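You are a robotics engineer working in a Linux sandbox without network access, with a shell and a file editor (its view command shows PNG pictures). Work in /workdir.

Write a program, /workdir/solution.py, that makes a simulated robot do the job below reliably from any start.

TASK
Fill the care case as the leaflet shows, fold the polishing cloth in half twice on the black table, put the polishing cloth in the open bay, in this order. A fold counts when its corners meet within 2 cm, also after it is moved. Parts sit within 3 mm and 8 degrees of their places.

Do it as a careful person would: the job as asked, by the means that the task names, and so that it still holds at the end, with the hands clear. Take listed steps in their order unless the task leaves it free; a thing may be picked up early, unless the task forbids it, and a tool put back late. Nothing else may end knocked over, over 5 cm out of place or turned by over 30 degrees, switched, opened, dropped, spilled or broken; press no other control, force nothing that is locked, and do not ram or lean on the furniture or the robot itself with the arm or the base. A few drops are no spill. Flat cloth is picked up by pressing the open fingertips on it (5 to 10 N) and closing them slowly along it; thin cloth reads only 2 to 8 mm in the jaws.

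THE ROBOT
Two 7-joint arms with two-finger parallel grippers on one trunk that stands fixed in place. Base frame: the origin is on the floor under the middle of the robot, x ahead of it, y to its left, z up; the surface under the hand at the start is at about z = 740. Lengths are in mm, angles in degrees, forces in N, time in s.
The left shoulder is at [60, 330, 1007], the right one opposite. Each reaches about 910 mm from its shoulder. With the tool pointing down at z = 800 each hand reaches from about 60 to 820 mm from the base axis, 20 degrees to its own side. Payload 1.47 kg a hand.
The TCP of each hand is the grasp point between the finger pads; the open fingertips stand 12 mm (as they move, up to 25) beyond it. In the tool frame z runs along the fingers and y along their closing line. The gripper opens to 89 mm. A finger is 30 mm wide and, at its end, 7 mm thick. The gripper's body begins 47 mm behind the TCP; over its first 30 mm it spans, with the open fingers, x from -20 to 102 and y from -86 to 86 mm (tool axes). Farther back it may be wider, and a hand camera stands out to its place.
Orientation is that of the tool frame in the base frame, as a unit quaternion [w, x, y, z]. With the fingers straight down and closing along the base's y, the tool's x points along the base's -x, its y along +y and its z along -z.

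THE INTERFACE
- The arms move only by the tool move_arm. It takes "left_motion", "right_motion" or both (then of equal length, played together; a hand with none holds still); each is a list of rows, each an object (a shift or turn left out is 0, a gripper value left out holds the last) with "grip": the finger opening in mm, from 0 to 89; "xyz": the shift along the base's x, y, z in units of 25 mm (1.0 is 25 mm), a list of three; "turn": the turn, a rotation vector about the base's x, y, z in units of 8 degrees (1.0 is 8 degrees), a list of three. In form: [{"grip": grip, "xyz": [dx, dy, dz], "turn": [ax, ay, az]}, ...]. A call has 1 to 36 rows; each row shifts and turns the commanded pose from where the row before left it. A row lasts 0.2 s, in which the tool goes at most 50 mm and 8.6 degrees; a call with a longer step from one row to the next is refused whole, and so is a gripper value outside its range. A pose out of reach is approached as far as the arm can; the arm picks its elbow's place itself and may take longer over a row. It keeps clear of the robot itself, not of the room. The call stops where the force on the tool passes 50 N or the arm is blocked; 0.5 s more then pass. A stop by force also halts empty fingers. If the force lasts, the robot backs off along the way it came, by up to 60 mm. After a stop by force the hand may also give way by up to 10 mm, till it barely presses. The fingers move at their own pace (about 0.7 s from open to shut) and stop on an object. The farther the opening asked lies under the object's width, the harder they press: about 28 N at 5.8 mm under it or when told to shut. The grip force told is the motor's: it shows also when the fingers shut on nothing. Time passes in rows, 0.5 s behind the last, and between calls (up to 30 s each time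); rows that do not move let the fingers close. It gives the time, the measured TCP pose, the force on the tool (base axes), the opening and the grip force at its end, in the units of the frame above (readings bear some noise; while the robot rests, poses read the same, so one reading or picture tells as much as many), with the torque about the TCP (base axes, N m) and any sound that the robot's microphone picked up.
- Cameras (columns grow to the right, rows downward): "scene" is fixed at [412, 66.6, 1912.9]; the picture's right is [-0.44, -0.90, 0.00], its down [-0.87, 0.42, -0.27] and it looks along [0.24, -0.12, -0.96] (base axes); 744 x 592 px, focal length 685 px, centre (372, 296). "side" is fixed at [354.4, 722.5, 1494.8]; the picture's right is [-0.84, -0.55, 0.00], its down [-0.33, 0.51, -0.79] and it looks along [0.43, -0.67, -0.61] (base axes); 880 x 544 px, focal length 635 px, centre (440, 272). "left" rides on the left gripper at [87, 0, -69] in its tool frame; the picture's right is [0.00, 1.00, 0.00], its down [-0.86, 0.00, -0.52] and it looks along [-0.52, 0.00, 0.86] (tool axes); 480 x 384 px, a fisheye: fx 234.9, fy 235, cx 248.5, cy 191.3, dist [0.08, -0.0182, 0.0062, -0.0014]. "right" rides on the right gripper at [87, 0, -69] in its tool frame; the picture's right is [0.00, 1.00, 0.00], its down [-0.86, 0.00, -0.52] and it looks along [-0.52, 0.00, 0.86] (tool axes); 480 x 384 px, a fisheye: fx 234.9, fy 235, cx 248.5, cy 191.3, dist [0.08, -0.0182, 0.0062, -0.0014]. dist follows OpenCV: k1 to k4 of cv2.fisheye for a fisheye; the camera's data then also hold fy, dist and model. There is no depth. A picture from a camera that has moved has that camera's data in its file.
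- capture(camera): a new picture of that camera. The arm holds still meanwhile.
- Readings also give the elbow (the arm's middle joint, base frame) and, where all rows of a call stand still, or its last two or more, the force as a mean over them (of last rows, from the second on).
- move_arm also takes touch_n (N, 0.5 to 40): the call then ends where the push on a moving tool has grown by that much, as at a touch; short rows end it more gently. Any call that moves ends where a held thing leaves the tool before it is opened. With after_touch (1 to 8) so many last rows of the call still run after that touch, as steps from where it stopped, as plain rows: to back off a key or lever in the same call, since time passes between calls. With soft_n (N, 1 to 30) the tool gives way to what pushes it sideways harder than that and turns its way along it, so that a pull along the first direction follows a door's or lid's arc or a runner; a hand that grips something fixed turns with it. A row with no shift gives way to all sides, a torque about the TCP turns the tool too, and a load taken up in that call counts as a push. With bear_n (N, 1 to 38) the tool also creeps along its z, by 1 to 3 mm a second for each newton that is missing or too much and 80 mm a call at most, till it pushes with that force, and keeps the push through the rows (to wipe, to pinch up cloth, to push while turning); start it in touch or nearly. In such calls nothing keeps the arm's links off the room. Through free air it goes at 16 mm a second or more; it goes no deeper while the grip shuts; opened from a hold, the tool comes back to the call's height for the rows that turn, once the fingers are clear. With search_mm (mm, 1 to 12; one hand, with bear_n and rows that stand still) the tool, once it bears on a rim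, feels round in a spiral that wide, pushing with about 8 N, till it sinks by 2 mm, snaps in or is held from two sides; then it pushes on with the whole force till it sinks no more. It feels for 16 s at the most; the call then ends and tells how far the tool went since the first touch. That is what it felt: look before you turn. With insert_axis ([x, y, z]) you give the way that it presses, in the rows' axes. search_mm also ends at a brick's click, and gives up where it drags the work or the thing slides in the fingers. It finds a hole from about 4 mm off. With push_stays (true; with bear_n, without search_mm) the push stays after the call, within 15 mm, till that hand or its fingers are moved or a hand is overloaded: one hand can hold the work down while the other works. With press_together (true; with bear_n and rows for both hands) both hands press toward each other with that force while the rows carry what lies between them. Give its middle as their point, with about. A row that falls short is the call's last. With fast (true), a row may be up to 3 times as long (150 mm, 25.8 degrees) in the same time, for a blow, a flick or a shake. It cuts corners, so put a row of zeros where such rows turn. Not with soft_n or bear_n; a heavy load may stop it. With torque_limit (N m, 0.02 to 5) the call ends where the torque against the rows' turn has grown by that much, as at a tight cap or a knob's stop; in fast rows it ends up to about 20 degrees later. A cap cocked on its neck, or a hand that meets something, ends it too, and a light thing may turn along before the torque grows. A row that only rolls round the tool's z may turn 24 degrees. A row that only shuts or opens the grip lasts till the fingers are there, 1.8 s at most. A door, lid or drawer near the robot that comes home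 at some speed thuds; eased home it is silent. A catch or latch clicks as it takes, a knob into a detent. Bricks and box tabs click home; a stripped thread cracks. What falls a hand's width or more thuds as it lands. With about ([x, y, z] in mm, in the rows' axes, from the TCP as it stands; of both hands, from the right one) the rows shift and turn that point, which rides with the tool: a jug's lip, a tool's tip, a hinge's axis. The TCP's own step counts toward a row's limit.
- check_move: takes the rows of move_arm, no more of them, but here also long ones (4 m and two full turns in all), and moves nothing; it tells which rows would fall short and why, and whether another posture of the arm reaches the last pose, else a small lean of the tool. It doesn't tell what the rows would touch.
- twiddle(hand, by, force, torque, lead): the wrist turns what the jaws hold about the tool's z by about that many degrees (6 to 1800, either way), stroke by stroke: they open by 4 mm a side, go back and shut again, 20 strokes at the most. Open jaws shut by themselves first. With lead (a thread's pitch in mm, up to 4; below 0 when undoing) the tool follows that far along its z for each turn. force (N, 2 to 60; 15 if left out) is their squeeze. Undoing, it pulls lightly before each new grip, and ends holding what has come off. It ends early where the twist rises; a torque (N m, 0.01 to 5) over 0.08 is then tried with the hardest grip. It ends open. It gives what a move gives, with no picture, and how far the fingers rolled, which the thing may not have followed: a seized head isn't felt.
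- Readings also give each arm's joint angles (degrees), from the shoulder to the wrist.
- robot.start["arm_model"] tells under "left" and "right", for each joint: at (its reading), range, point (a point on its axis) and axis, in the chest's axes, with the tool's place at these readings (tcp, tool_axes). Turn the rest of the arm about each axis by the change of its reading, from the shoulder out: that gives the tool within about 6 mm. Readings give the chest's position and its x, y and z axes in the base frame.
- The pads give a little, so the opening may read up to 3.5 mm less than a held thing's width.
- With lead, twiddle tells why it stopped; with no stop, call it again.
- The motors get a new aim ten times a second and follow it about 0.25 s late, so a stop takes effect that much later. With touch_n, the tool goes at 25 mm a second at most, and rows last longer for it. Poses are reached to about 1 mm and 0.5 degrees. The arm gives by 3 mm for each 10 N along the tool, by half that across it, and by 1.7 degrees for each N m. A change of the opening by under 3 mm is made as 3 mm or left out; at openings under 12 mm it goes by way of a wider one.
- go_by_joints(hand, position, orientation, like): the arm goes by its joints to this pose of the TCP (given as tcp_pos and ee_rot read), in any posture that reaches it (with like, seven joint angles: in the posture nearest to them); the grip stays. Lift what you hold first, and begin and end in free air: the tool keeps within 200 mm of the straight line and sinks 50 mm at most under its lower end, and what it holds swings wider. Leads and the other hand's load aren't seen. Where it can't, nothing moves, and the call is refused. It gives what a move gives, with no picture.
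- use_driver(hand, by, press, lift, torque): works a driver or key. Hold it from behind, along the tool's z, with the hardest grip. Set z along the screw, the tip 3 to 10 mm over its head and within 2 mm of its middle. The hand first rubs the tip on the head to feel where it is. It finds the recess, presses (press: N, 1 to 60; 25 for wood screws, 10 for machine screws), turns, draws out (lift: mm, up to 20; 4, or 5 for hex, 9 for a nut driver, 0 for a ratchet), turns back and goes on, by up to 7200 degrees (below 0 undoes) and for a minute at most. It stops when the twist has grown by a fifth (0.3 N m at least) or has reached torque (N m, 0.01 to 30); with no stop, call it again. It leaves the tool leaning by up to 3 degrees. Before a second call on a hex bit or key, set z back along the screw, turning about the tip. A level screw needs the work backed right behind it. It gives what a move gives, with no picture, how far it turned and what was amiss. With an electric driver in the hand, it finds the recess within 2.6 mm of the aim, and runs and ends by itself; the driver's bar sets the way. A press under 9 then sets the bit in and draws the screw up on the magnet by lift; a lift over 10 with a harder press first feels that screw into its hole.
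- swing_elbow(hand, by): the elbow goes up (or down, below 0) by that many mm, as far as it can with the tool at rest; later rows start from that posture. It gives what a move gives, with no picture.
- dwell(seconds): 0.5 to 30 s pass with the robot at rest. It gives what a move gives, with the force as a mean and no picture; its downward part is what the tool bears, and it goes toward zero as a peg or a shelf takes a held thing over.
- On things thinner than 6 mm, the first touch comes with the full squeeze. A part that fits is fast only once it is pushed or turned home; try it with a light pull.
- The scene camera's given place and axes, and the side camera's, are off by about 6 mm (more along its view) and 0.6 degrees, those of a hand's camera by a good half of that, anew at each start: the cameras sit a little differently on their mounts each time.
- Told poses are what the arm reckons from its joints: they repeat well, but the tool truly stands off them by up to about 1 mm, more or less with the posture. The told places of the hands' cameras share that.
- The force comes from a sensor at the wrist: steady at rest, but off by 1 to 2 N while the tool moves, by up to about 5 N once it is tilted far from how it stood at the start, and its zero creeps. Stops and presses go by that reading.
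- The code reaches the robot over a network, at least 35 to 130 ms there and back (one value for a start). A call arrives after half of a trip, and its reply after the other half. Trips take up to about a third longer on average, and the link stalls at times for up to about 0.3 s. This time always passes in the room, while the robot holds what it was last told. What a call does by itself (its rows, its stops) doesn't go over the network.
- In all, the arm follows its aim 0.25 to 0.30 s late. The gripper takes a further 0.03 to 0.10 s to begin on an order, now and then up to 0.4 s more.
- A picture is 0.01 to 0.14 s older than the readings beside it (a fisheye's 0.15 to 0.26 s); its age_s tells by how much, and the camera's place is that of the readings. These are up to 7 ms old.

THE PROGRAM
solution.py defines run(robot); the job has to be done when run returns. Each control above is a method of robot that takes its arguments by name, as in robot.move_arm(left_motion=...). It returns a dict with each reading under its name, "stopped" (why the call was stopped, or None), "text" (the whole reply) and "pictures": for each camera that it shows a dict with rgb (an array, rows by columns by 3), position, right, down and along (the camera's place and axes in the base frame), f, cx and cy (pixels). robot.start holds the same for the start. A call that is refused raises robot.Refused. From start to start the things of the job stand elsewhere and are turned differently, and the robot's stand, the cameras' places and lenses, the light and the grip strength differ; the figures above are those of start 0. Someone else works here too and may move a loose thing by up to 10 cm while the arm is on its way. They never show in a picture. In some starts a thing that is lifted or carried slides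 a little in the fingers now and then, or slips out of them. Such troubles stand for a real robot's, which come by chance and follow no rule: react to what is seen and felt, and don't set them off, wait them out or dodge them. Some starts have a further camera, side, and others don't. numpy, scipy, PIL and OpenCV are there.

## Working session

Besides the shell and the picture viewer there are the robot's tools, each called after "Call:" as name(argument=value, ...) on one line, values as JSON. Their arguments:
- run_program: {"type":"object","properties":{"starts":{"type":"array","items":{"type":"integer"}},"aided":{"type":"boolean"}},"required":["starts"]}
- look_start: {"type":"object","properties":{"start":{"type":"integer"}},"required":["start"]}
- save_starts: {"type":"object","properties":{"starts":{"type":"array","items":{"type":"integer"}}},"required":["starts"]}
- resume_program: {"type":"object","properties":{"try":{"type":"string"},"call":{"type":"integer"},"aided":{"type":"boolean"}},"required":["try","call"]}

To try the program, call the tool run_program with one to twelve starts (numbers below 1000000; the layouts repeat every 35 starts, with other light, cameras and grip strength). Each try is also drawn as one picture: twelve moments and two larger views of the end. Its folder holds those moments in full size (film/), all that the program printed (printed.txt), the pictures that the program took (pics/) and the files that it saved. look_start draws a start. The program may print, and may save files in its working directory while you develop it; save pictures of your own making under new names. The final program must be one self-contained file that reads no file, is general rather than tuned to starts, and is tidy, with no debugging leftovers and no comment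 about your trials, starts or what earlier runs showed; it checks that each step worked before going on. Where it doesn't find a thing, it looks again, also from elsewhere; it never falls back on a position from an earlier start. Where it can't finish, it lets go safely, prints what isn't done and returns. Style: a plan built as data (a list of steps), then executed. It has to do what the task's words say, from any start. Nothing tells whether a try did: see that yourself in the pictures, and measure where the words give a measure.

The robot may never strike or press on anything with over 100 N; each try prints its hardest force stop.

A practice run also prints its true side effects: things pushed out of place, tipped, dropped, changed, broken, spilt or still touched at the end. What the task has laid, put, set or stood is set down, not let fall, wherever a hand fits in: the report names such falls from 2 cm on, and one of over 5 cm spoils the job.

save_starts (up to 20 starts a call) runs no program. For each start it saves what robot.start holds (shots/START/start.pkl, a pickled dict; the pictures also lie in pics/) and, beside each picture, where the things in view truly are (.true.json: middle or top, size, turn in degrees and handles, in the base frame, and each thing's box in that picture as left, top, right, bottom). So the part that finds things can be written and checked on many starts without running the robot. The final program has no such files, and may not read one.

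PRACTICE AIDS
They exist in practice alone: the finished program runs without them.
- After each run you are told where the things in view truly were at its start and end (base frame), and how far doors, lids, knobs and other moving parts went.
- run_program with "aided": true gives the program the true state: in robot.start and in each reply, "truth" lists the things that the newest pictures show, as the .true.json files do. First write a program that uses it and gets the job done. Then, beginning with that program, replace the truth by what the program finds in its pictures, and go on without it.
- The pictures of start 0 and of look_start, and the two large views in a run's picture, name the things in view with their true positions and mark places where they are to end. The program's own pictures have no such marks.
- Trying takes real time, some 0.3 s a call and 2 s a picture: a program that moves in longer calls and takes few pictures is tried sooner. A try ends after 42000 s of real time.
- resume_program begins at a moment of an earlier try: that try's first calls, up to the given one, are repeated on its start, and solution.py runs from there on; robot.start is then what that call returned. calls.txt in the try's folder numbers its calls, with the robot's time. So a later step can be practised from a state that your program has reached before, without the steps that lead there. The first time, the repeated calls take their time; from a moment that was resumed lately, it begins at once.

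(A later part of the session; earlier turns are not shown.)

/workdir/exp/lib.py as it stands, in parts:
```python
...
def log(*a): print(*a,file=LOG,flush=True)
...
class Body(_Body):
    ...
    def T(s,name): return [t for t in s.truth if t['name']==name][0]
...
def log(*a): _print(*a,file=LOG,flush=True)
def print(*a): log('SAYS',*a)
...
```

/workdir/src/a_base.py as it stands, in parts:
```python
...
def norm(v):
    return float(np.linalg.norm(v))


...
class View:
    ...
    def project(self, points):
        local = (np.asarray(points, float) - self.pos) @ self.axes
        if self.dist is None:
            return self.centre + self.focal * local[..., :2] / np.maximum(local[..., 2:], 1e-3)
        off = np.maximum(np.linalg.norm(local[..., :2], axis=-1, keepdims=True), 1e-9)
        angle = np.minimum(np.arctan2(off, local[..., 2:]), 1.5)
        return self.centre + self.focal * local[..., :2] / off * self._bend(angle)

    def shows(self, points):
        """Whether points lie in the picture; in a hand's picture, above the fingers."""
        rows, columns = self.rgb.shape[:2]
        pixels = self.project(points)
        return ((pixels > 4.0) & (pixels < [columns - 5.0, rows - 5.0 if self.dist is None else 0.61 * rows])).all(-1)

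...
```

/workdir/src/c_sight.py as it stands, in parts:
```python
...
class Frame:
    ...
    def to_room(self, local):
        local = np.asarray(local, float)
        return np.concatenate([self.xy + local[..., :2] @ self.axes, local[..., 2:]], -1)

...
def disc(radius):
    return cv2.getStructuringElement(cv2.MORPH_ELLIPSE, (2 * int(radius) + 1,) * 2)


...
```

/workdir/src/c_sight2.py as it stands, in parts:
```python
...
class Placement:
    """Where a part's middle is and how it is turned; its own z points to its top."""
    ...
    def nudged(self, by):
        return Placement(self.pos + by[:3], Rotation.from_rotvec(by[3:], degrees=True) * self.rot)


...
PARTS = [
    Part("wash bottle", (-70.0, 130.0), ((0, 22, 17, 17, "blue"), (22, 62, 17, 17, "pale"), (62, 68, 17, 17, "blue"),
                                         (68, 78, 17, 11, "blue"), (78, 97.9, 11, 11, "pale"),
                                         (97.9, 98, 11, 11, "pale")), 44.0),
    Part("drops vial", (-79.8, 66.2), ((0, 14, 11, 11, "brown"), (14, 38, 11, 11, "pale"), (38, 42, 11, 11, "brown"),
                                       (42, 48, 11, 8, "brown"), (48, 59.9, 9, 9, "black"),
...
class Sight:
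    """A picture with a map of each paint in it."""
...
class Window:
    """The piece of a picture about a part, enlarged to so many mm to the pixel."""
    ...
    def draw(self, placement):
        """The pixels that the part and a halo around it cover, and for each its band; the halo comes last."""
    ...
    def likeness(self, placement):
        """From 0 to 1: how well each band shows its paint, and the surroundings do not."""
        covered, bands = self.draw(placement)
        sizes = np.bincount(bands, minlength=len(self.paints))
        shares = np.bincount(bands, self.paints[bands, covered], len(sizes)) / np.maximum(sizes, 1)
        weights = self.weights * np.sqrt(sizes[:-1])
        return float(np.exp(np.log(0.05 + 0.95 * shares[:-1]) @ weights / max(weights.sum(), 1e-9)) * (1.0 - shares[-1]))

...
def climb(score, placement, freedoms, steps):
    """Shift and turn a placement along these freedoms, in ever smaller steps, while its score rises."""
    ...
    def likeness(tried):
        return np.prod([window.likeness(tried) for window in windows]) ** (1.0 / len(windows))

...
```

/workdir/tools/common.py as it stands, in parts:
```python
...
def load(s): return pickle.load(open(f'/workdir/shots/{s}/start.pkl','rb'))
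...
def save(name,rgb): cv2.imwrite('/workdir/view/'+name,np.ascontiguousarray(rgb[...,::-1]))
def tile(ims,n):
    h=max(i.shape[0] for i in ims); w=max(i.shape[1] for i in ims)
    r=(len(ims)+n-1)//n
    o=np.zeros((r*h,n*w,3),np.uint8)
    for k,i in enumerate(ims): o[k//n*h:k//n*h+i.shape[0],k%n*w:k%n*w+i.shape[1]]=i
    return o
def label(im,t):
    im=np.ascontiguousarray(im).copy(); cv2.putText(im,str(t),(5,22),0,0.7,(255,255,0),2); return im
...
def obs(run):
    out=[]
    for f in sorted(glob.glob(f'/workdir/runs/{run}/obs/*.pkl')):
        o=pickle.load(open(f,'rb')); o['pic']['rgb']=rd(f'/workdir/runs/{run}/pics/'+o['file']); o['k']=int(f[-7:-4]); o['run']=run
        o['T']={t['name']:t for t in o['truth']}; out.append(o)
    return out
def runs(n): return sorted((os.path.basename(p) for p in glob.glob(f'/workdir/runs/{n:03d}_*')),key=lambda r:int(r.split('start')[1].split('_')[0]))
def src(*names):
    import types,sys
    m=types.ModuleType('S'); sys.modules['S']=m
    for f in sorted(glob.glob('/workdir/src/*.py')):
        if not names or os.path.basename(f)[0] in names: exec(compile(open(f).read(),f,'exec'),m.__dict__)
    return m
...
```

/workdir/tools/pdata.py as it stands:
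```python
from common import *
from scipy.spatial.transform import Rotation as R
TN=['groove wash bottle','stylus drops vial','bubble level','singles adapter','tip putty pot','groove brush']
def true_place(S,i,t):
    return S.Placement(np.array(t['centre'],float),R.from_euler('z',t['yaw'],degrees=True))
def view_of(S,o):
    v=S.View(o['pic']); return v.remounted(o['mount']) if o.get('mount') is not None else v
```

```bash
cd /workdir; for s in 15 16 20 26 29 34; do echo "== $s"; grep -E '^(CASE|MEAS|SAYS|INSER|FEEL|ERR|PRESSED F)' runs/018_start$s/log.txt | sed 's/"right joints allow[^"]*", //' | cut -c1-170 | awk '!seen[$0]++' | head -24; done
```

```text
== 15
CASE [1.1, 1.1] 0.3 [0.31, 1.84, -1.97, -0.24, -0.12, -0.08] [950, -91, 2]
MEASURE left wash bottle True err[-4.2, -0.9, 0.0] tilt0/0
MEASURE right wash bottle True err[1.1, 1.3, 0.0] tilt0/0
INSERTED wash bottle True [-2.3, -0.0, 0.0] 0 t95
MEASURE right drops vial True err[1.3, 0.8, 0.0] tilt0/0
INSERTED drops vial True [-0.9, -0.9, 0.0] 0 t130
MEASURE left bubble level True err[-3.4, -1.4, 0.0] tilt0/0
MEASURE right bubble level True err[1.4, 1.7, 0.0] tilt0/0
INSERTED bubble level True [-1.2, 0.2, 0.0] 0 t188
MEASURE right singles adapter True err[-0.0, 1.4, 0.0] tilt0/0
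FEEL ['the right tool went since the first touch: [2.3, 6.3, -4.9]']
FEEL ['the right tool went since the first touch: [1.3, -3.8, -8.6]', 'stopped in row 3 (right hand): it sank and bears again, or is held from two sides; the commanded po
PRESSED False
INSERTED singles adapter False [0.3, 1.4, 0.0] 0 t242
MEASURE right singles adapter False err[77.5, 133.0, -8.0] tilt90/0
SAYS seat the singles adapter: no hand can take the singles adapter where it is
SAYS Not done: seat the singles adapter; seat the putty pot; seat the groove brush
== 16
CASE [0.9, -0.6] 0.6 [-0.77, 2.44, -1.22, -0.14, 0.06, -0.05] [745, 155, -3]
MEASURE right wash bottle True err[1.0, -0.6, 0.0] tilt0/0
INSERTED wash bottle True [-1.1, -0.2, 0.0] 0 t69
MEASURE right drops vial False err[66.0, 1.0, 0.0] tilt0/0
MEASURE right drops vial False ? [661, 151, 770] None
MEASURE right drops vial True err[1.8, -1.2, 0.0] tilt0/0
FEEL ['the right tool went since the first touch: [-0.8, -0.9, -16.7]', 'stopped in row 3 (right hand): it sank and bears again, or is held from two sides; the commanded 
INSERTED drops vial True [-0.1, -1.2, 0.0] 0 t141
MEASURE right bubble level True err[-0.3, -0.5, 3.0] tilt9/0
FEEL ['the right tool went since the first touch: [-2.7, 1.2, -9.0]', 'stopped in row 3 (right hand): it sank and bears again, or is held from two sides; the commanded po
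INSERTED bubble level True [0.2, 1.0, 0.0] 0 t194
MEASURE right singles adapter True err[128.5, -109.1, -2.2] tilt90/0
SAYS seat the singles adapter: the fingers closed without the singles adapter
SAYS seat the singles adapter: no hand can take the singles adapter where it is
SAYS Not done: seat the singles adapter; seat the putty pot; seat the groove brush
== 20
CASE [1.0, -0.0] -0.5 [0.7, 1.16, 2.49, 0.18, 0.19, 0.11] [803, -95, 1]
MEASURE right wash bottle True err[-0.2, 0.1, 0.0] tilt0/0
FEEL ['the right tool went since the first touch: [0.2, -0.5, -1.1]']
INSERTED wash bottle True [-0.8, 0.1, 0.0] 0 t89
MEASURE right drops vial True err[0.7, 0.7, 4.7] tilt2/0
INSERTED drops vial True [-0.8, -0.4, 0.0] 0 t138
MEASURE right bubble level False err[-184.1, 210.0, 0.0] tilt0/0
MEASURE right bubble level False err[-181.1, 389.5, 5.0] tilt90/0
SAYS seat the bubble level: no hand can take the bubble level where it is
SAYS Not done: seat the bubble level; seat the singles adapter; seat the putty pot; seat the groove brush
== 26
CASE [1.0, -0.1] -0.7 [1.31, -1.32, -2.81, -0.37, -0.5, -0.12] [902, -75, 1]
MEASURE right wash bottle True err[0.5, -0.2, 0.0] tilt0/0
FEEL ['the right tool went since the first touch: [-2.7, 5.1, -5.0]']
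INSERTED wash bottle True [1.1, -0.1, 0.0] 0 t84
MEASURE left drops vial True err[1.2, -1.6, 0.0] tilt0/0
MEASURE right drops vial True err[0.7, -0.2, 0.0] tilt0/0
INSERTED drops vial True [-0.1, -0.6, 0.0] 0 t154
MEASURE right bubble level True err[-3.0, -0.8, 0.0] tilt0/0
SAYS seat the bubble level: stopped in row 5 (right hand): the held thing left the tool; the commanded pose is now the measured one
MEASURE right bubble level True err[-3.3, -0.3, 0.0] tilt0/0
FEEL ['the right tool went since the first touch: [-2.9, -0.5, -18.9]', 'stopped in row 3 (right hand): it sank and bears again, or is held from two sides; the commanded 
INSERTED bubble level True [-0.5, 1.0, 0.0] 0 t230
MEASURE left singles adapter True err[-1.2, 2.9, -0.8] tilt87/0
SAYS seat the singles adapter: the fingers closed without the singles adapter
MEASURE left singles adapter True err[-2.1, 2.3, -1.9] tilt80/0
MEASURE left singles adapter True err[-1.3, -2.0, 0.8] tilt103/0
MEASURE right singles adapter True err[-0.5, -0.6, 0.0] tilt0/0
SAYS seat the singles adapter: stopped in row 19 (right hand): the held thing left the tool; the commanded pose is now the measured one
MEASURE right singles adapter True err[-1.7, -3.9, 3.7] tilt90/0
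MEASURE right singles adapter False err[-285.7, -65.0, -8.0] tilt90/0
MEASURE right singles adapter False ? [679, -321, 767] None
SAYS seat the singles adapter: no hand can take the singles adapter where it is
SAYS Not done: seat the singles adapter; seat the putty pot; seat the groove brush
== 29
CASE [0.8, -1.4] -0.3 [0.83, -0.09, -1.01, -0.08, 0.07, -0.14] [666, -161, -1]
MEASURE left wash bottle True err[-1.1, 3.0, 0.0] tilt0/0
MEASURE right wash bottle True err[0.2, -0.9, 0.0] tilt0/0
INSERTED wash bottle True [0.6, 1.8, 0.0] 0 t99
MEASURE left drops vial False err[193.0, 46.0, 0.0] tilt0/0
MEASURE left drops vial False err[266.0, 86.0, 0.0] tilt0/0
MEASURE left drops vial False err[340.0, 123.5, 0.0] tilt180/0
SAYS seat the drops vial: the drops vial is not where it was seen
MEASURE left drops vial False ? [467, 406, 770] None
SAYS seat the drops vial: no hand can take the drops vial where it is
SAYS Not done: seat the drops vial; seat the bubble level; seat the singles adapter; seat the putty pot; seat the groove brush
== 34
CASE [1.5, -0.6] -0.3 [3.29, 1.51, -0.44, 0.28, 0.13, 0.2] [910, -23, 7]
MEASURE left wash bottle True err[-0.1, -0.3, 0.0] tilt0/0
MEASURE right wash bottle True err[1.0, -1.5, 0.0] tilt0/0
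FEEL ['the right tool went since the first touch: [-3.1, -5.9, -5.3]']
INSERTED wash bottle True [-0.1, 1.6, 0.0] 0 t119
MEASURE right drops vial False err[6.1, -9.0, -19.0] tilt90/0
MEASURE left drops vial False err[50.1, -96.0, 0.0] tilt0/0
MEASURE right drops vial False err[0.1, 0.5, 0.0] tilt0/0
MEASURE left drops vial False err[110.1, -80.0, 0.0] tilt0/0
MEASURE left drops vial False err[171.1, 172.0, -19.0] tilt90/0
MEASURE left drops vial False err[162.1, 71.0, 0.0] tilt0/0
SAYS seat the drops vial: the drops vial is not where it was seen
MEASURE left drops vial False err[275.6, 195.0, 0.0] tilt180/0
SAYS Not done: seat the drops vial; seat the bubble level; seat the singles adapter; seat the putty pot; seat the groove brush
```

```bash
cd /workdir/tools; cat > t_crops.py <<'EOF'
from pdata import *
import sys
S=src()
i=int(sys.argv[1]); ims=[]
for r in runs(int(sys.argv[2]) if sys.argv[2:] else 18):
    k=0
    for o in obs(r):
        if o['cam']=='scene' or TN[i] not in o['T']: continue
        v=view_of(S,o); t=o['T'][TN[i]]; c=np.array(t['centre'],float)
        d=np.linalg.norm(c-v.pos)
        if d>300 or not v.shows(c) or o['tag']!='measure' or c[1]<-100: continue
        u=v.project(c); z=d/235*1.6
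        im=cv2.warpAffine(v.rgb,np.array([[z,0,80-z*u[0]],[0,z,80-z*u[1]]]),(160,160),flags=cv2.INTER_CUBIC)
        cv2.putText(im,f"{r.split('start')[1]}:{o['k']} {d:.0f}",(2,12),0,.4,(255,255,0)); ims.append(im); k+=1
        if k>=3: break
save('a.png',tile(ims[:32],8))
EOF
python3 t_crops.py 3; cp ../view/a.png ../view/b.png; python3 t_crops.py 1
```

```text
(no output)
```

View /workdir/view/b.png

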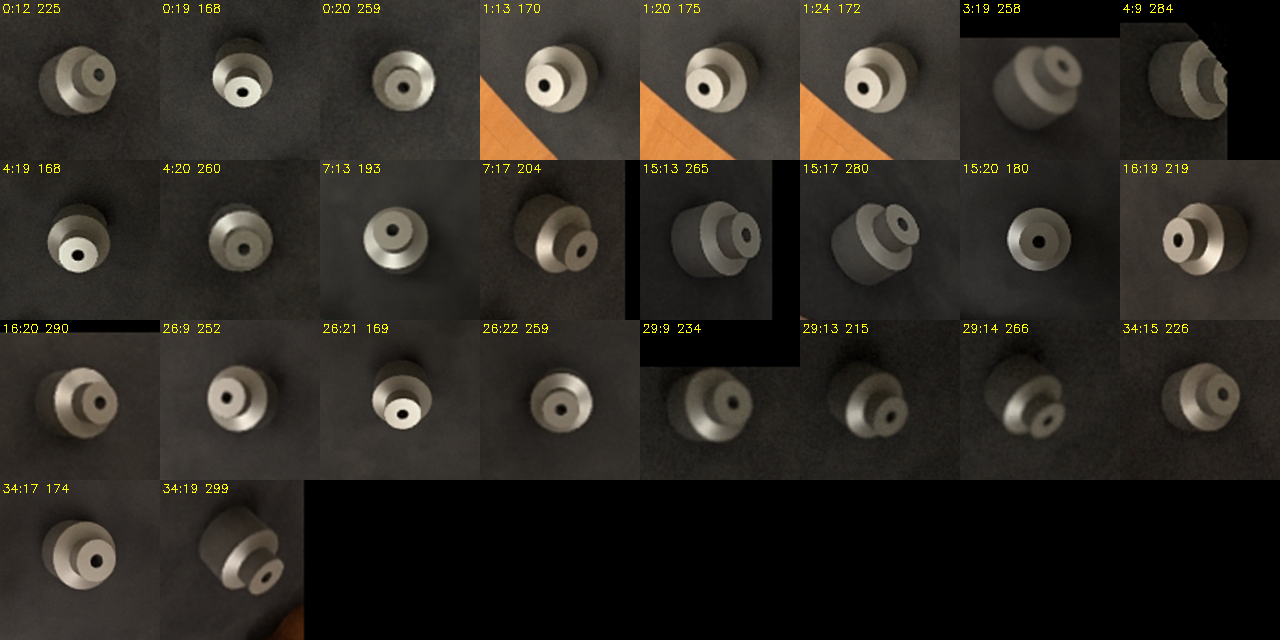

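View /workdir/view/a.png

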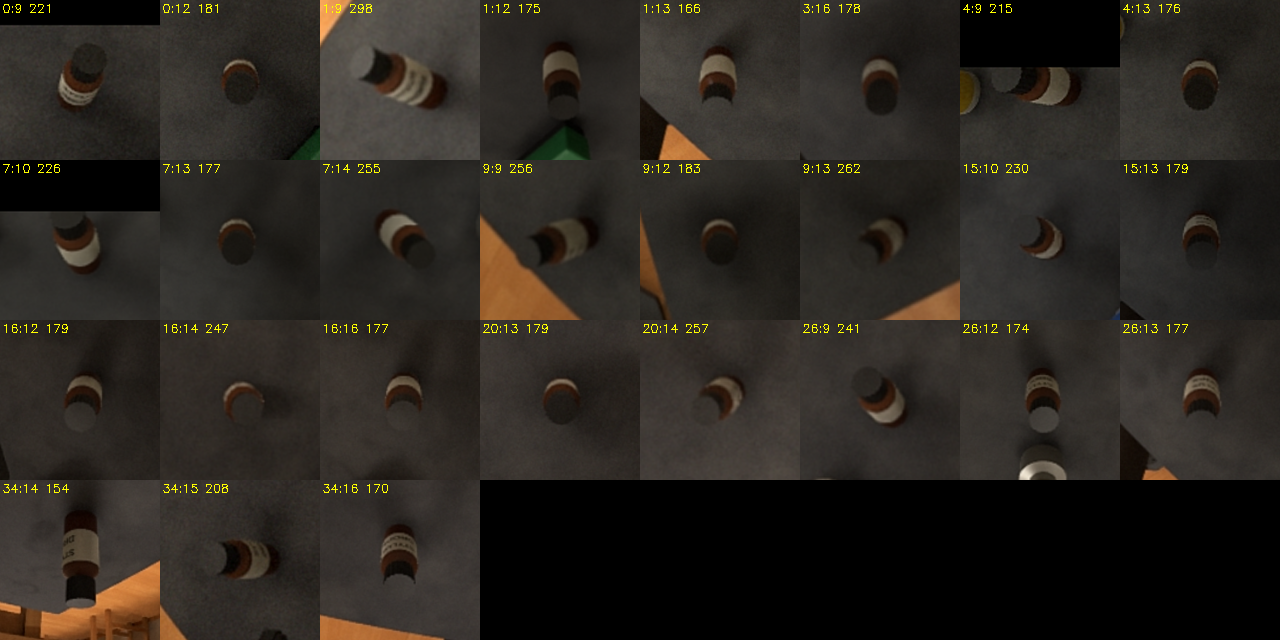

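```bash
cd /workdir/tools; python3 t_crops.py 2; cp ../view/a.png ../view/b.png; python3 t_crops.py 5; cp ../view/a.png ../view/c.png;  python3 t_crops.py 4; python3 - <<'EOF'
import cv2,numpy as np
ims=[cv2.imread(f'/workdir/view/{n}.png')[:320] for n in 'bca']
cv2.imwrite('/workdir/view/a.png',np.vstack(ims))
from pdata import *
S=src()
ims=[]
for r,k in (('018_start9',15),('018_start20',16),('018_start1',13),('018_start29',13),('018_start7',21),('018_start15',22)):
    O=obs(r); o=[o for o in O if o['k']>=k and o['tag']=='measure'][0]; ims.append(label(o['pic']['rgb'],f"{r[4:]}:{o['k']}"))
save('b.png',tile(ims,3))
EOF
```

```text
(no output)
```

View /workdir/view/a.png

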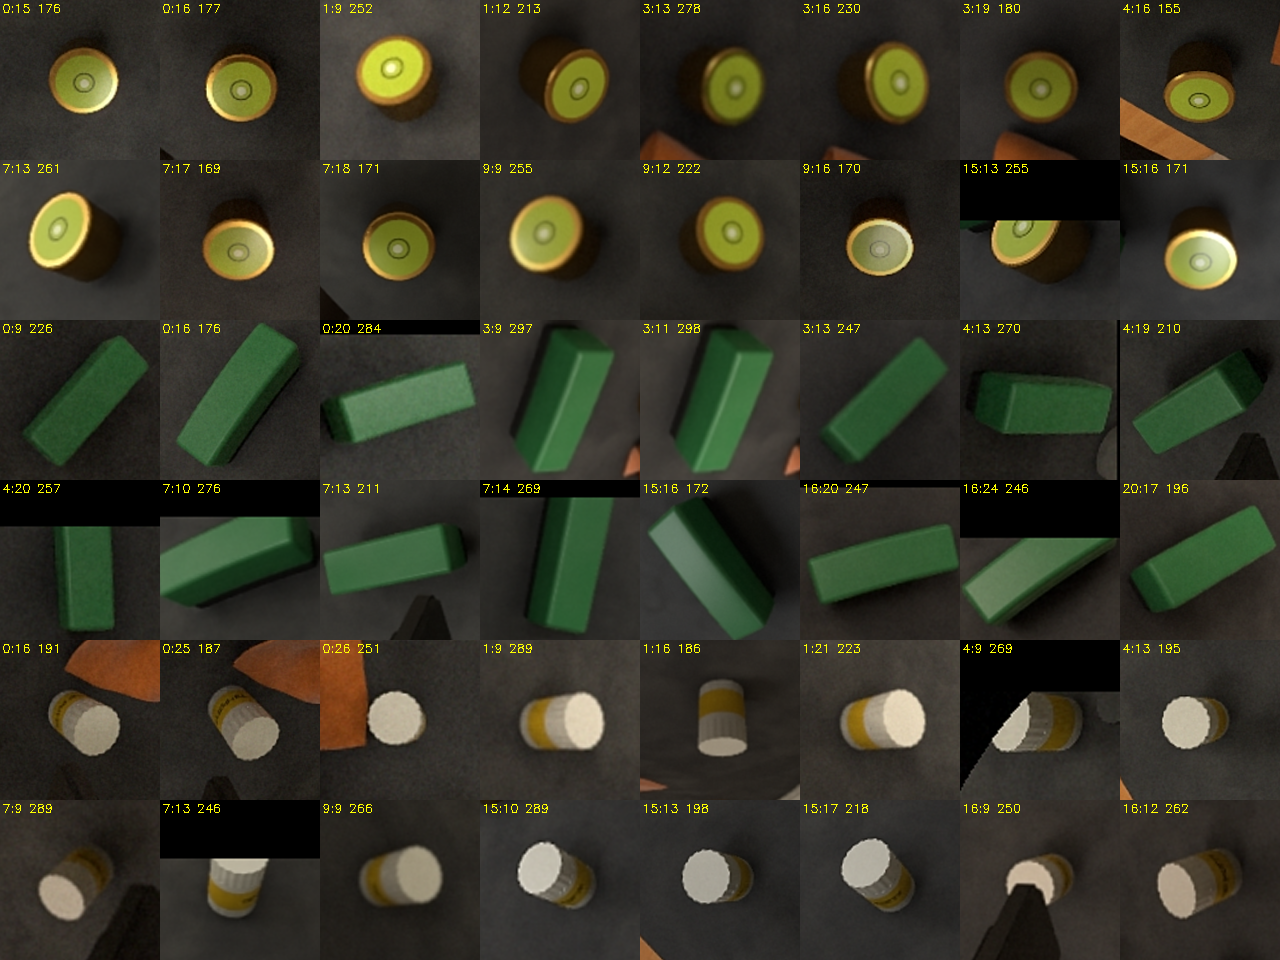

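View /workdir/view/b.png

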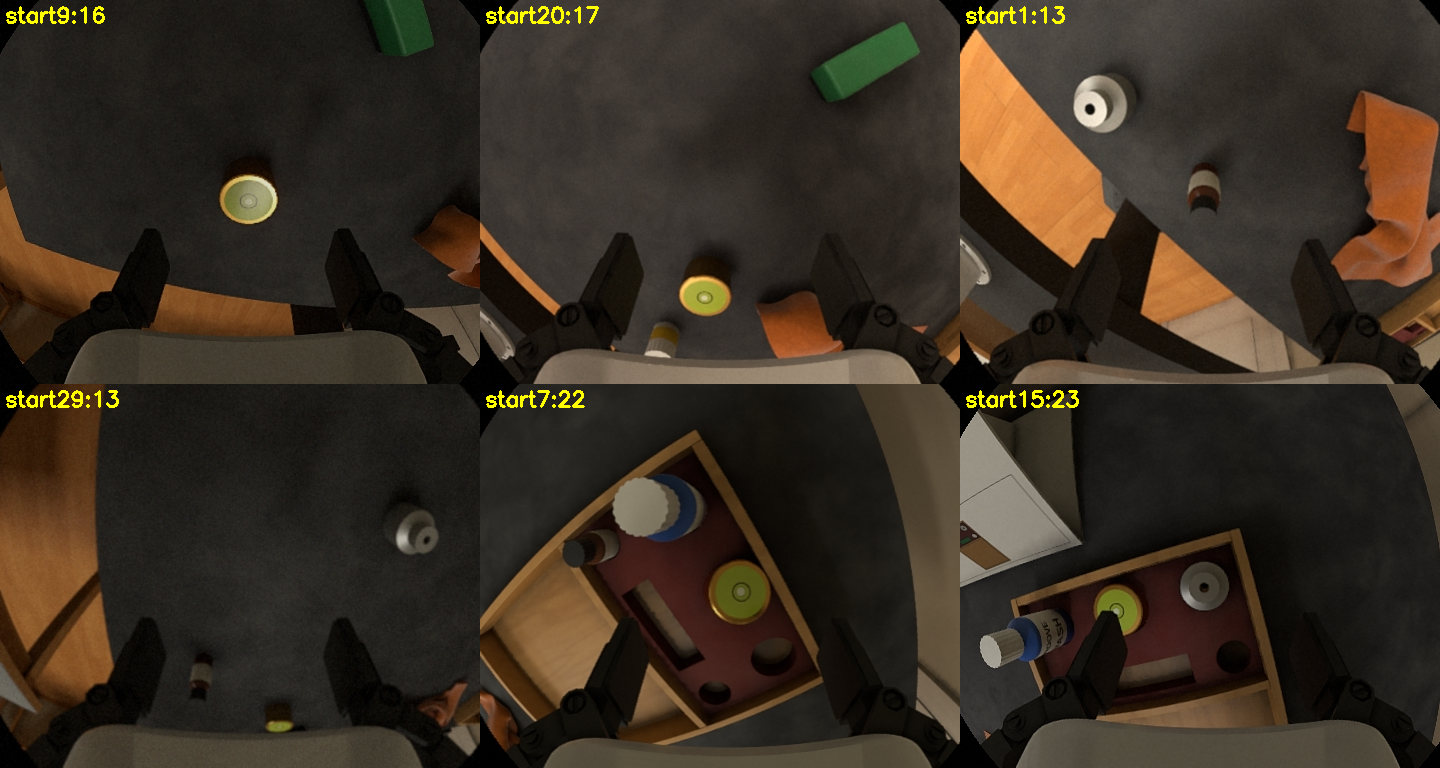

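```bash
cd /workdir/tools; python3 - <<'EOF'
from pdata import *
S=src()
o=obs('018_start7')[21]; print(o['T']['bubble level']); print(o['T']['groove brush'])
data=[]
for r in runs(18)+runs(5):
    for o in obs(r):
        v=view_of(S,o)
        for i,p in enumerate(S.PARTS):
            t=o['T'].get(TN[i])
            if t is None or t.get('tilt',0)>2: continue
            c=np.array(t['centre'],float)
            if abs(c[2]-740-p.height/2)>1 or not v.shows(true_place(S,i,t).to_room(p.skin)).all(): continue
            data.append((r,o['k'],i,o['cam'],np.linalg.norm(c-v.pos)))
import collections
print(len(data),collections.Counter((d[2],d[3]=='scene',d[4]<330) for d in data))
EOF
ls ../runs/018_start7/pics | head -8; cat ../runs/018_start7/pics/*right.json | head -30
```

```text
{'name': 'bubble level', 'centre': [721.0, -501.0, 773.0], 'size': [42.0, 42.0, 32.0], 'yaw': -7.0, 'tilt': 23, 'foot_top_z': [747.0, 800.0]}
{'name': 'groove brush', 'centre': [518.0, 378.0, 759.0], 'size': [80.0, 26.0, 38.0], 'yaw': 147.0, 'tilt': 0, 'foot_top_z': [740.0, 778.0]}
678 Counter({(3, False, np.True_): 53, (4, False, np.True_): 51, (3, False, np.False_): 42, (1, False, np.True_): 41, (4, False, np.False_): 39, (5, False, np.True_): 39, (1, True, np.False_): 38, (2, True, np.False_): 38, (3, True, np.False_): 38, (4, True, np.False_): 38, (5, True, np.False_): 38, (2, False, np.False_): 38, (0, True, np.False_): 36, (5, False, np.False_): 36, (2, False, np.True_): 35, (1, False, np.False_): 28, (0, False, np.False_): 27, (0, False, np.True_): 23})
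000_left.json
000_left.png
000_right.json
000_right.png
000_scene.json
000_scene.png
000_side.json
000_side.png
{"position": [285.8, -120.2, 1137.5], "right": [-0.0002, 1.0, 0.0046], "down": [0.856, -0.0022, 0.517], "along": [0.517, 0.004, -0.856], "f": 234.9, "cx": 248.5, "cy": 191.3, "fy": 235.0, "dist": [0.08, -0.0182, 0.0062, -0.0014], "model": "fisheye", "age_s": 0.225}{"position": [725.2, -482.2, 1037.3], "right": [-0.2194, -0.9757, 0.0025], "down": [-0.9379, 0.2117, 0.2749], "along": [-0.2687, 0.0581, -0.9614], "f": 234.9, "cx": 248.5, "cy": 191.3, "fy": 235.0, "dist": [0.08, -0.0182, 0.0062, -0.0014], "model": "fisheye", "age_s": 0.217}{"position": [719.3, -414.4, 999.2], "right": [0.9992, -0.0404, 0.0018], "down": [-0.0356, -0.8565, 0.5149], "along": [-0.0192, -0.5145, -0.8573], "f": 234.9, "cx": 248.5, "cy": 191.3, "fy": 235.0, "dist": [0.08, -0.0182, 0.0062, -0.0014], "model": "fisheye", "age_s": 0.216}{"position": [771.3, -488.1, 975.4], "right": [-0.213, -0.977, -0.0036], "down": [-0.8365, 0.1805, 0.5173], "along": [-0.5048, 0.1131, -0.8558], "f": 234.9, "cx": 248.5, "cy": 191.3, "fy": 235.0, "dist": [0.08, -0.0182, 0.0062, -0.0014], "model": "fisheye", "age_s": 0.238}{"position": [695.5, -534.5, 998.8], "right": [-0.9269, 0.3752, 0.0055], "down": [0.3233, 0.7913, 0.5191], "along": [0.1904, 0.4829, -0.8547], "f": 234.9, "cx": 248.5, "cy": 191.3, "fy": 235.0, "dist": [0.08, -0.0182, 0.0062, -0.0014], "model": "fisheye", "age_s": 0.227}{"position": [545.7, 202.1, 974.8], "right": [0.7367, -0.6762, -0.0022], "down": [-0.6526, -0.7118, 0.2597], "along": [-0.1772, -0.1899, -0.9657], "f": 234.9, "cx": 248.5, "cy": 191.3, "fy": 235.0, "dist": [0.08, -0.0182, 0.0062, -0.0014], "model": "fisheye", "age_s": 0.234}{"position": [845.1, -505.0, 958.3], "right": [-0.1469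, -0.9891, -0.0013], "down": [-0.9545, 0.1414, 0.2625], "along": [-0.2594, 0.0397, -0.965], "f": 234.9, "cx": 248.5, "cy": 191.3, "fy": 235.0, "dist": [0.08, -0.0182, 0.0062, -0.0014], "model": "fisheye", "age_s": 0.21}{"position": [846.6, -503.1, 988.9], "right": [-0.1474, -0.9891, -0.0013], "down": [-0.9544, 0.1419, 0.2624], "along": [-0.2593, 0.04, -0.965], "f": 234.9, "cx": 248.5, "cy": 191.3, "fy": 235.0, "dist": [0.08, -0.0182, 0.0062, -0.0014], "model": "fisheye", "age_s": 0.226}{"position": [603.8, 319.6, 948.2], "right": [0.7063, -0.7079, 0.0012], "down": [-0.7078, -0.7061, 0.0198], "along": [-0.0132, -0.0147, -0.9998], "f": 234.9, "cx": 248.5, "cy": 191.3, "fy": 235.0, "dist": [0.08, -0.0182, 0.0062, -0.0014], "model": "fisheye", "age_s": 0.213}{"position": [471.3, 264.0, 1001.1], "right": [0.3881, 0.866, 0.3155], "down": [0.6634, -0.5001, 0.5566], "along": [0.6398, -0.0067, -0.7685], "f": 234.9, "cx": 248.5, "cy": 191.3, "fy": 235.0, "dist": [0.08, -0.0182, 0.0062, -0.0014], "model": "fisheye", "age_s": 0.239}{"position": [805.9, -428.8, 952.8], "right": [0.1112, -0.9938, -0.0052], "down": [-0.9905, -0.1103, -0.0827], "along": [0.0817, 0.0143, -0.9966], "f": 234.9, "cx": 248.5, "cy": 191.3, "fy": 235.0, "dist": [0.08, -0.0182, 0.0062, -0.0014], "model": "fisheye", "age_s": 0.215}{"position": [807.2, -430.0, 971.5], "right": [0.1133, -0.9936, -0.0024], "down": [-0.99, -0.1128, -0.0848], "along": [0.084, 0.012, -0.9964], "f": 234.9, "cx": 248.5, "cy": 191.3, "fy": 235.0, "dist": [0.08, -0.0182, 0.0062, -0.0014], "model": "fisheye", "age_s": 0.237}{"position": [502.1, 244.7, 921.6], "right": [0.7916, -0.611, -0.0026], "down": [-0.5898, -0.7652, 0.2578], "along": [-0.1595, -0.2026, -0.9662], "f": 234.9, "cx": 248.5, "cy": 191.3, "fy": 235.0, "dist": [0.08, -0.0182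, 0.0062, -0.0014], "model": "fisheye", "age_s": 0.216}{"position": [397.3, 219.0, 1006.0], "right": [0.3002, 0.9538, 0.0005], "down": [0.8159, -0.2571, 0.5179], "along": [0.4941, -0.155, -0.8554], "f": 234.9, "cx": 248.5, "cy": 191.3, "fy": 235.0, "dist": [0.08, -0.0182, 0.0062, -0.0014], "model": "fisheye", "age_s": 0.213}{"position": [740.5, -557.4, 932.6], "right": [-0.9316, -0.3634, -0.0028], "down": [-0.3511, 0.8981, 0.265], "along": [-0.0938, 0.2479, -0.9643], "f": 234.9, "cx": 248.5, "cy": 191.3, "fy": 235.0, "dist": [0.08, -0.0182, 0.0062, -0.0014], "model": "fisheye", "age_s": 0.222}{"position": [742.6, -549.8, 928.6], "right": [-0.9282, -0.3722, 0.0014], "down": [-0.3589, 0.8957, 0.2627], "along": [-0.099, 0.2433, -0.9649], "f": 234.9, "cx": 248.5, "cy": 191.3, "fy": 235.0, "dist": [0.08, -0.0182, 0.0062, -0.0014], "model": "fisheye", "age_s": 0.229}{"position": [774.5, -519.3, 935.3], "right": [-0.3948, -0.9188, 0.0001], "down": [-0.8865, 0.381, 0.2627], "along": [-0.2414, 0.1036, -0.9649], "f": 234.9, "cx": 248.5, "cy": 191.3, "fy": 235.0, "dist": [0.08, -0.0182, 0.0062, -0.0014], "model": "fisheye", "age_s": 0.238}
```

```bash
cd /workdir/tools; cat > mk_pd.py <<'EOF'
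# labelled part sightings -> /tmp/pd.pkl
from pdata import *
import sys
S=src()
data=[]
for r in sum((runs(int(n)) for n in sys.argv[1:]),[]):
    for o in obs(r):
        v=view_of(S,o); sight=None
        for i,p in enumerate(S.PARTS):
            t=o['T'].get(TN[i])
            if t is None or t.get('tilt',0)>2: continue
            c=np.array(t['centre'],float); pl=true_place(S,i,t)
            if abs(c[2]-740-p.height/2)>1 or not v.shows(pl.to_room(p.skin)).all() or np.linalg.norm(c-v.pos)>(1500 if o['cam']=='scene' else 480): continue
            sight=sight or S.Sight(v)
            w=S.Window(sight,p,pl.pos,12,0.7); best=None
            for dx in (-4,0,4):
                for dy in (-4,0,4):
                    if (dx or dy) and o['cam']=='right' and o.get('mount') is not None: continue
                    f=S.climb(lambda q:w.likeness(q),pl.nudged(np.array([dx,dy,0,0,0,0.])),(0,1),(2,1))
                    best=f if best is None or f[0]>best[0] else best
            q=S.climb(w.contrast,best[1] if o['cam']!='right' else pl,(0,1),(.8,.4))[1]
            data.append(dict(run=r,k=o['k'],i=i,cam=o['cam'],d=np.linalg.norm(c-v.pos),pos=q.pos,yaw=t['yaw'],true=c,like=best[0]))
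pickle.dump(data,open('/tmp/pd.pkl','wb')); print(len(data))
EOF
time python3 mk_pd.py 18 5; python3 - <<'EOF'
from pdata import *
S=src(); D=pickle.load(open('/tmp/pd.pkl','rb'))
O={}
rows=[]
for i,p in enumerate(S.PARTS):
    ims=[]
    for d in [d for d in D if d['i']==i and d['cam']=='right' and d['d']<300 and d['run'][:3]=='018'][::2][:6]:
        if d['run'] not in O: O[d['run']]={o['k']:o for o in obs(d['run'])}
        o=O[d['run']][d['k']]; v=view_of(S,o); pl=S.Placement(d['pos'],R.from_euler('z',d['yaw'],degrees=True))
        u=v.project(pl.pos); z=d['d']/235*(2.0 if i in(0,5) else 3.0); M=np.array([[z,0,105-z*u[0]],[0,z,85-z*u[1]]])
        im=cv2.warpAffine(((v.rgb/255.)**.65*255).astype(np.uint8),M,(210,170),flags=cv2.INTER_CUBIC)
        for h in p.hulls:
            for q in v.project(pl.to_room(h))[::2]: im[tuple(np.clip((M@[*q,1]).round().astype(int)[::-1],0,[169,209]))]=(255,0,255)
        ims.append(im)
    rows+=ims+[np.zeros((170,210,3),np.uint8)]*(6-len(ims))
save('a.png',tile(rows,6))
EOF
```

```text
567
real	0m54.767s
user	0m54.510s
sys	0m0.428s
```

View /workdir/view/a.png

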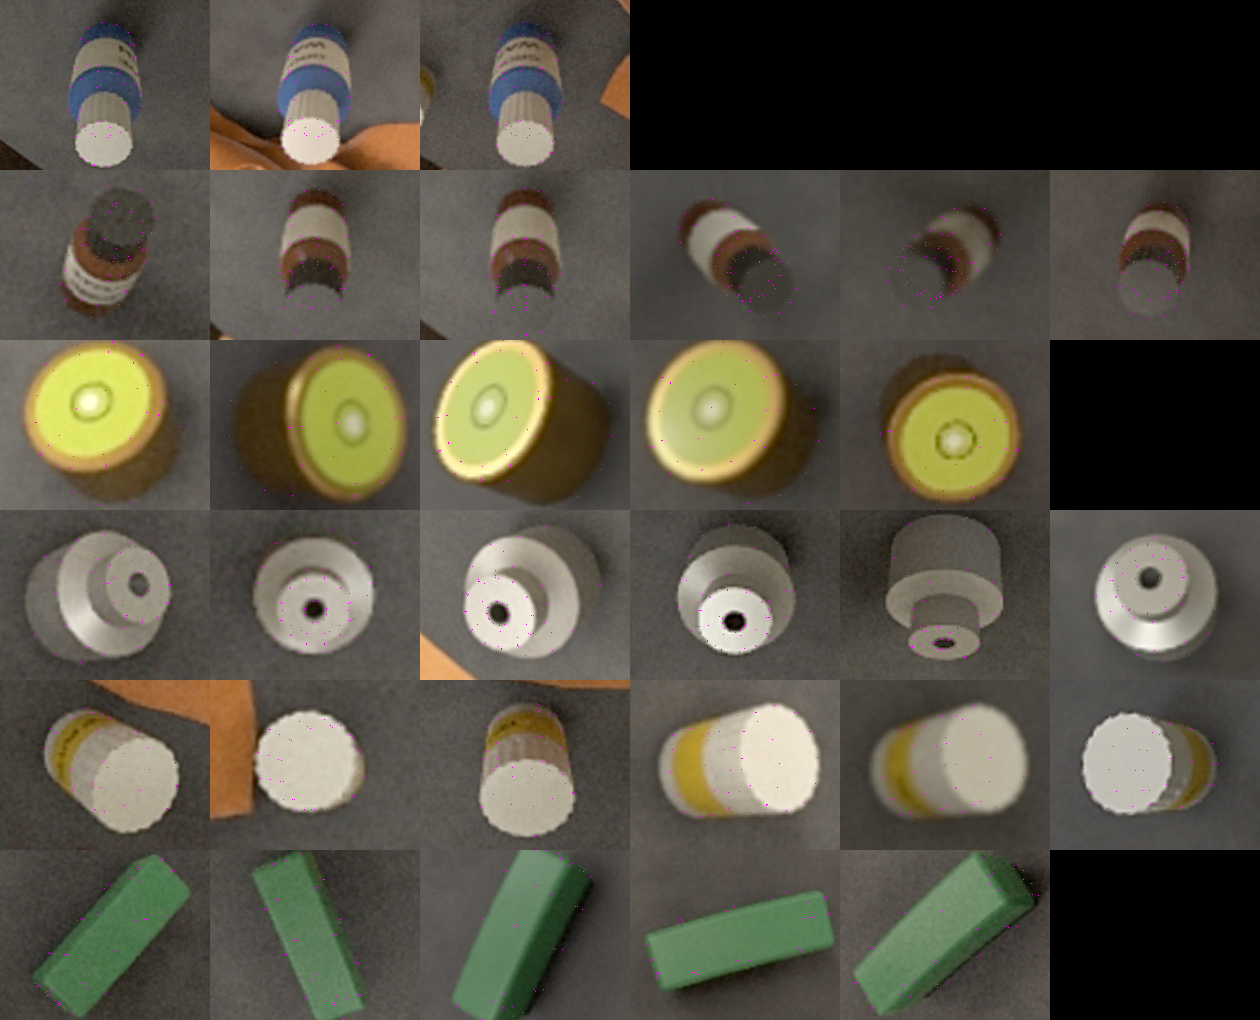

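```bash
cd /workdir/tools; cat > st_pd.py <<'EOF'
from pdata import *
import collections
S=src(); D=pickle.load(open('/tmp/pd.pkl','rb'))
O={}; st=collections.defaultdict(list); px=collections.defaultdict(list)
for d in D:
    if d['cam']=='scene' or d['d']>400 or d['like']<.12: continue
    if d['run'] not in O: O={d['run']:{o['k']:o for o in obs(d['run'])}}
    o=O[d['run']][d['k']]; v=view_of(S,o); p=S.PARTS[d['i']]; pl=S.Placement(d['pos'],R.from_euler('z',d['yaw'],degrees=True))
    sight=S.Sight(v); w=S.Window(sight,p,pl.pos,14,0.5); w.halo=S.disc(24)
    cov,b=w.draw(pl); lab=np.full(w.side**2,-1); lab[cov]=b; lab=lab.reshape(w.side,-1)
    col=(w.shades**2).reshape(w.side,w.side,3); L=np.log(col); T=np.stack([L[...,1],L[...,0]-L[...,1],L[...,1]-L[...,2]],-1)
    halo=T[cv2.erode((lab==len(p.bands)).astype(np.uint8),S.disc(4))>0]; bg=np.median(halo,0)
    st['halo',0].append(np.r_[bg,bg[0],halo.std(0)]); px['halo',0].append((halo-bg)[::20])
    for j in range(len(p.bands)):
        m=cv2.erode((lab==j).astype(np.uint8),S.disc(2))>0
        if m.sum()>10: x=T[m]; st[p.name,j].append(np.r_[np.median(x,0),np.median(x,0)[0]-bg[0],x.std(0)]); px[p.name,j].append(x[::max(1,len(x)//40)])
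for k in sorted(st):
    a=np.array(st[k]); nm_=k[0] if k[0]=='halo' else [p for p in S.PARTS if p.name==k[0]][0].bands[k[1]]
    print(k[0][:8],nm_,len(a),*[np.round(np.percentile(a[:,c],[3,50,97]),2) for c in (0,3,1,2)],np.round(np.median(a[:,4:],0),2))
pickle.dump({k:np.concatenate(v) for k,v in px.items()},open('/tmp/px.pkl','wb'))
EOF
python3 st_pd.py
```

```text
bubble l (0, 31.8, 21, 21, 'brass') 43 [-1.31 -0.81 -0.37] [-1.16 -0.73 -0.4 ] [0.19 0.33 0.51] [0.4  0.89 1.11] [0.2  0.07 0.31]
bubble l (31.8, 31.9, 20.5, 20.5, 'brass') 33 [-0.1   0.77  1.41] [0.42 0.89 1.44] [0.01 0.18 0.29] [0.44 0.71 1.04] [0.17 0.06 0.15]
bubble l (31.9, 32, 17, 17, 'lime') 49 [0.62 1.29 1.47] [1.19 1.3  1.55] [-0.15 -0.11 -0.07] [0.34 1.09 1.24] [0.07 0.02 0.18]
drops vi (0, 14, 11, 11, 'brown') 36 [-1.74 -1.05 -0.58] [-1.63 -1.13 -0.57] [0.29 0.52 0.72] [0.21 0.37 0.66] [0.24 0.11 0.14]
drops vi (14, 38, 11, 11, 'pale') 38 [0.18 0.4  0.91] [0.13 0.44 0.8 ] [-0.02  0.06  0.08] [0.01 0.14 0.2 ] [0.17 0.02 0.04]
drops vi (38, 42, 11, 11, 'brown') 13 [-1.17 -0.73 -0.35] [-1.02 -0.63 -0.44] [0.37 0.47 0.57] [0.38 0.52 0.7 ] [0.15 0.07 0.11]
drops vi (42, 48, 11, 8, 'brown') 38 [-1.   -0.61 -0.11] [-0.84 -0.58 -0.24] [0.39 0.49 0.55] [0.3  0.44 0.58] [0.19 0.08 0.11]
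drops vi (48, 59.9, 9, 9, 'black') 37 [-1.53 -0.99 -0.65] [-1.53 -1.05 -0.7 ] [0.07 0.15 0.33] [0.14 0.24 0.41] [0.17 0.08 0.08]
drops vi (59.9, 60, 9, 9, 'black') 50 [-0.64  0.08  0.43] [-0.31  0.02  0.24] [-0.05 -0.    0.03] [-0.06  0.    0.1 ] [0.05 0.02 0.02]
groove b (0, 10, 12, 12, 'black') 19 [-2.09 -1.21 -0.59] [-2.1  -1.19 -0.28] [-0.15  0.    0.1 ] [-0.06  0.06  0.34] [0.23 0.06 0.08]
groove b (10, 37.9, 13, 13, 'green') 42 [-0.48 -0.07  0.32] [-0.47  0.01  0.86] [-1.03 -0.73 -0.4 ] [0.42 0.56 0.8 ] [0.22 0.16 0.12]
groove b (37.9, 38, 12, 12, 'green') 48 [0.28 0.77 0.94] [0.68 0.82 1.31] [-0.74 -0.53 -0.27] [0.18 0.34 0.51] [0.07 0.06 0.04]
halo halo 308 [-0.61 -0.01  0.22] [-0.61 -0.01  0.22] [nan nan nan] [nan nan nan] [nan nan nan]
putty po (0, 6, 14, 14, 'pale') 28 [-0.33  0.09  0.64] [-0.32  0.07  0.82] [-0.01  0.03  0.09] [0.   0.09 0.2 ] [0.14 0.02 0.03]
putty po (6, 24, 14, 14, 'amber') 54 [-0.28  0.2   0.61] [-0.26  0.19  0.76] [0.14 0.2  0.31] [0.57 1.26 1.59] [0.16 0.04 0.37]
putty po (24, 39.9, 14, 14, 'pale') 54 [0.06 0.59 0.99] [0.18 0.61 1.14] [0.   0.04 0.16] [0.04 0.11 0.23] [0.12 0.02 0.04]
putty po (39.9, 40, 14, 14, 'pale') 62 [0.89 1.33 1.51] [1.24 1.34 1.54] [-0.04 -0.01  0.01] [-0.01  0.03  0.06] [0.03 0.   0.01]
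singles  (0, 22, 19, 19, 'pale') 57 [-0.57  0.15  0.82] [-0.44  0.15  0.93] [-0.02  0.01  0.08] [-0.01  0.05  0.18] [0.16 0.02 0.04]
singles  (22, 27, 19, 11, 'pale') 65 [0.17 0.88 1.3 ] [0.45 0.89 1.23] [-0.04  0.    0.03] [-0.02  0.04  0.08] [0.31 0.02 0.05]
singles  (27, 37.8, 11, 11, 'pale') 56 [0.14 0.53 1.37] [0.09 0.65 1.39] [-0.04  0.02  0.05] [-0.02  0.07  0.13] [0.19 0.02 0.03]
singles  (37.8, 37.9, 10.5, 10.5, 'pale') 65 [-0.15  1.03  1.52] [0.02 1.09 1.46] [-0.04 -0.01  0.02] [-0.04  0.01  0.07] [0.04 0.01 0.01]
singles  (37.9, 38, 3.5, 3.5, 'black') 52 [-1.12 -0.4   1.4 ] [-0.96 -0.39  1.43] [-0.04  0.02  0.12] [-0.02  0.11  0.22] [0.55 0.03 0.07]
wash bot (0, 22, 17, 17, 'blue') 26 [-1.03 -0.44 -0.08] [-1.08 -0.46 -0.09] [-0.63 -0.4  -0.2 ] [-0.65 -0.5  -0.32] [0.16 0.1  0.09]
wash bot (22, 62, 17, 17, 'pale') 30 [0.24 0.68 1.09] [0.17 0.62 1.1 ] [-0.01  0.03  0.07] [0.04 0.1  0.19] [0.19 0.03 0.08]
wash bot (62, 68, 17, 17, 'blue') 20 [-0.18  0.18  0.83] [-0.31  0.11  0.88] [-0.46 -0.1   0.01] [-0.57 -0.19  0.01] [0.14 0.05 0.06]
wash bot (68, 78, 17, 11, 'blue') 33 [-0.14  0.12  0.44] [-0.2   0.12  0.39] [-0.47 -0.41 -0.31] [-0.58 -0.54 -0.45] [0.18 0.1  0.1 ]
wash bot (78, 97.9, 11, 11, 'pale') 28 [0.54 0.81 1.13] [0.46 0.82 1.15] [-0.01  0.03  0.06] [0.02 0.09 0.16] [0.08 0.02 0.04]
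wash bot (97.9, 98, 11, 11, 'pale') 33 [1.04 1.31 1.48] [1.02 1.31 1.42] [-0.03 -0.    0.02] [0.01 0.04 0.07] [0.05 0.01 0.01]/workdir/tools/st_pd.py:11: RuntimeWarning: divide by zero encountered in log
  col=(w.shades**2).reshape(w.side,w.side,3); L=np.log(col); T=np.stack([L[...,1],L[...,0]-L[...,1],L[...,1]-L[...,2]],-1)
/workdir/tools/st_pd.py:11: RuntimeWarning: invalid value encountered in subtract
  col=(w.shades**2).reshape(w.side,w.side,3); L=np.log(col); T=np.stack([L[...,1],L[...,0]-L[...,1],L[...,1]-L[...,2]],-1)
numpy/_core/_methods.py:190: RuntimeWarning: invalid value encountered in subtract
  x = asanyarray(arr - arrmean)
```

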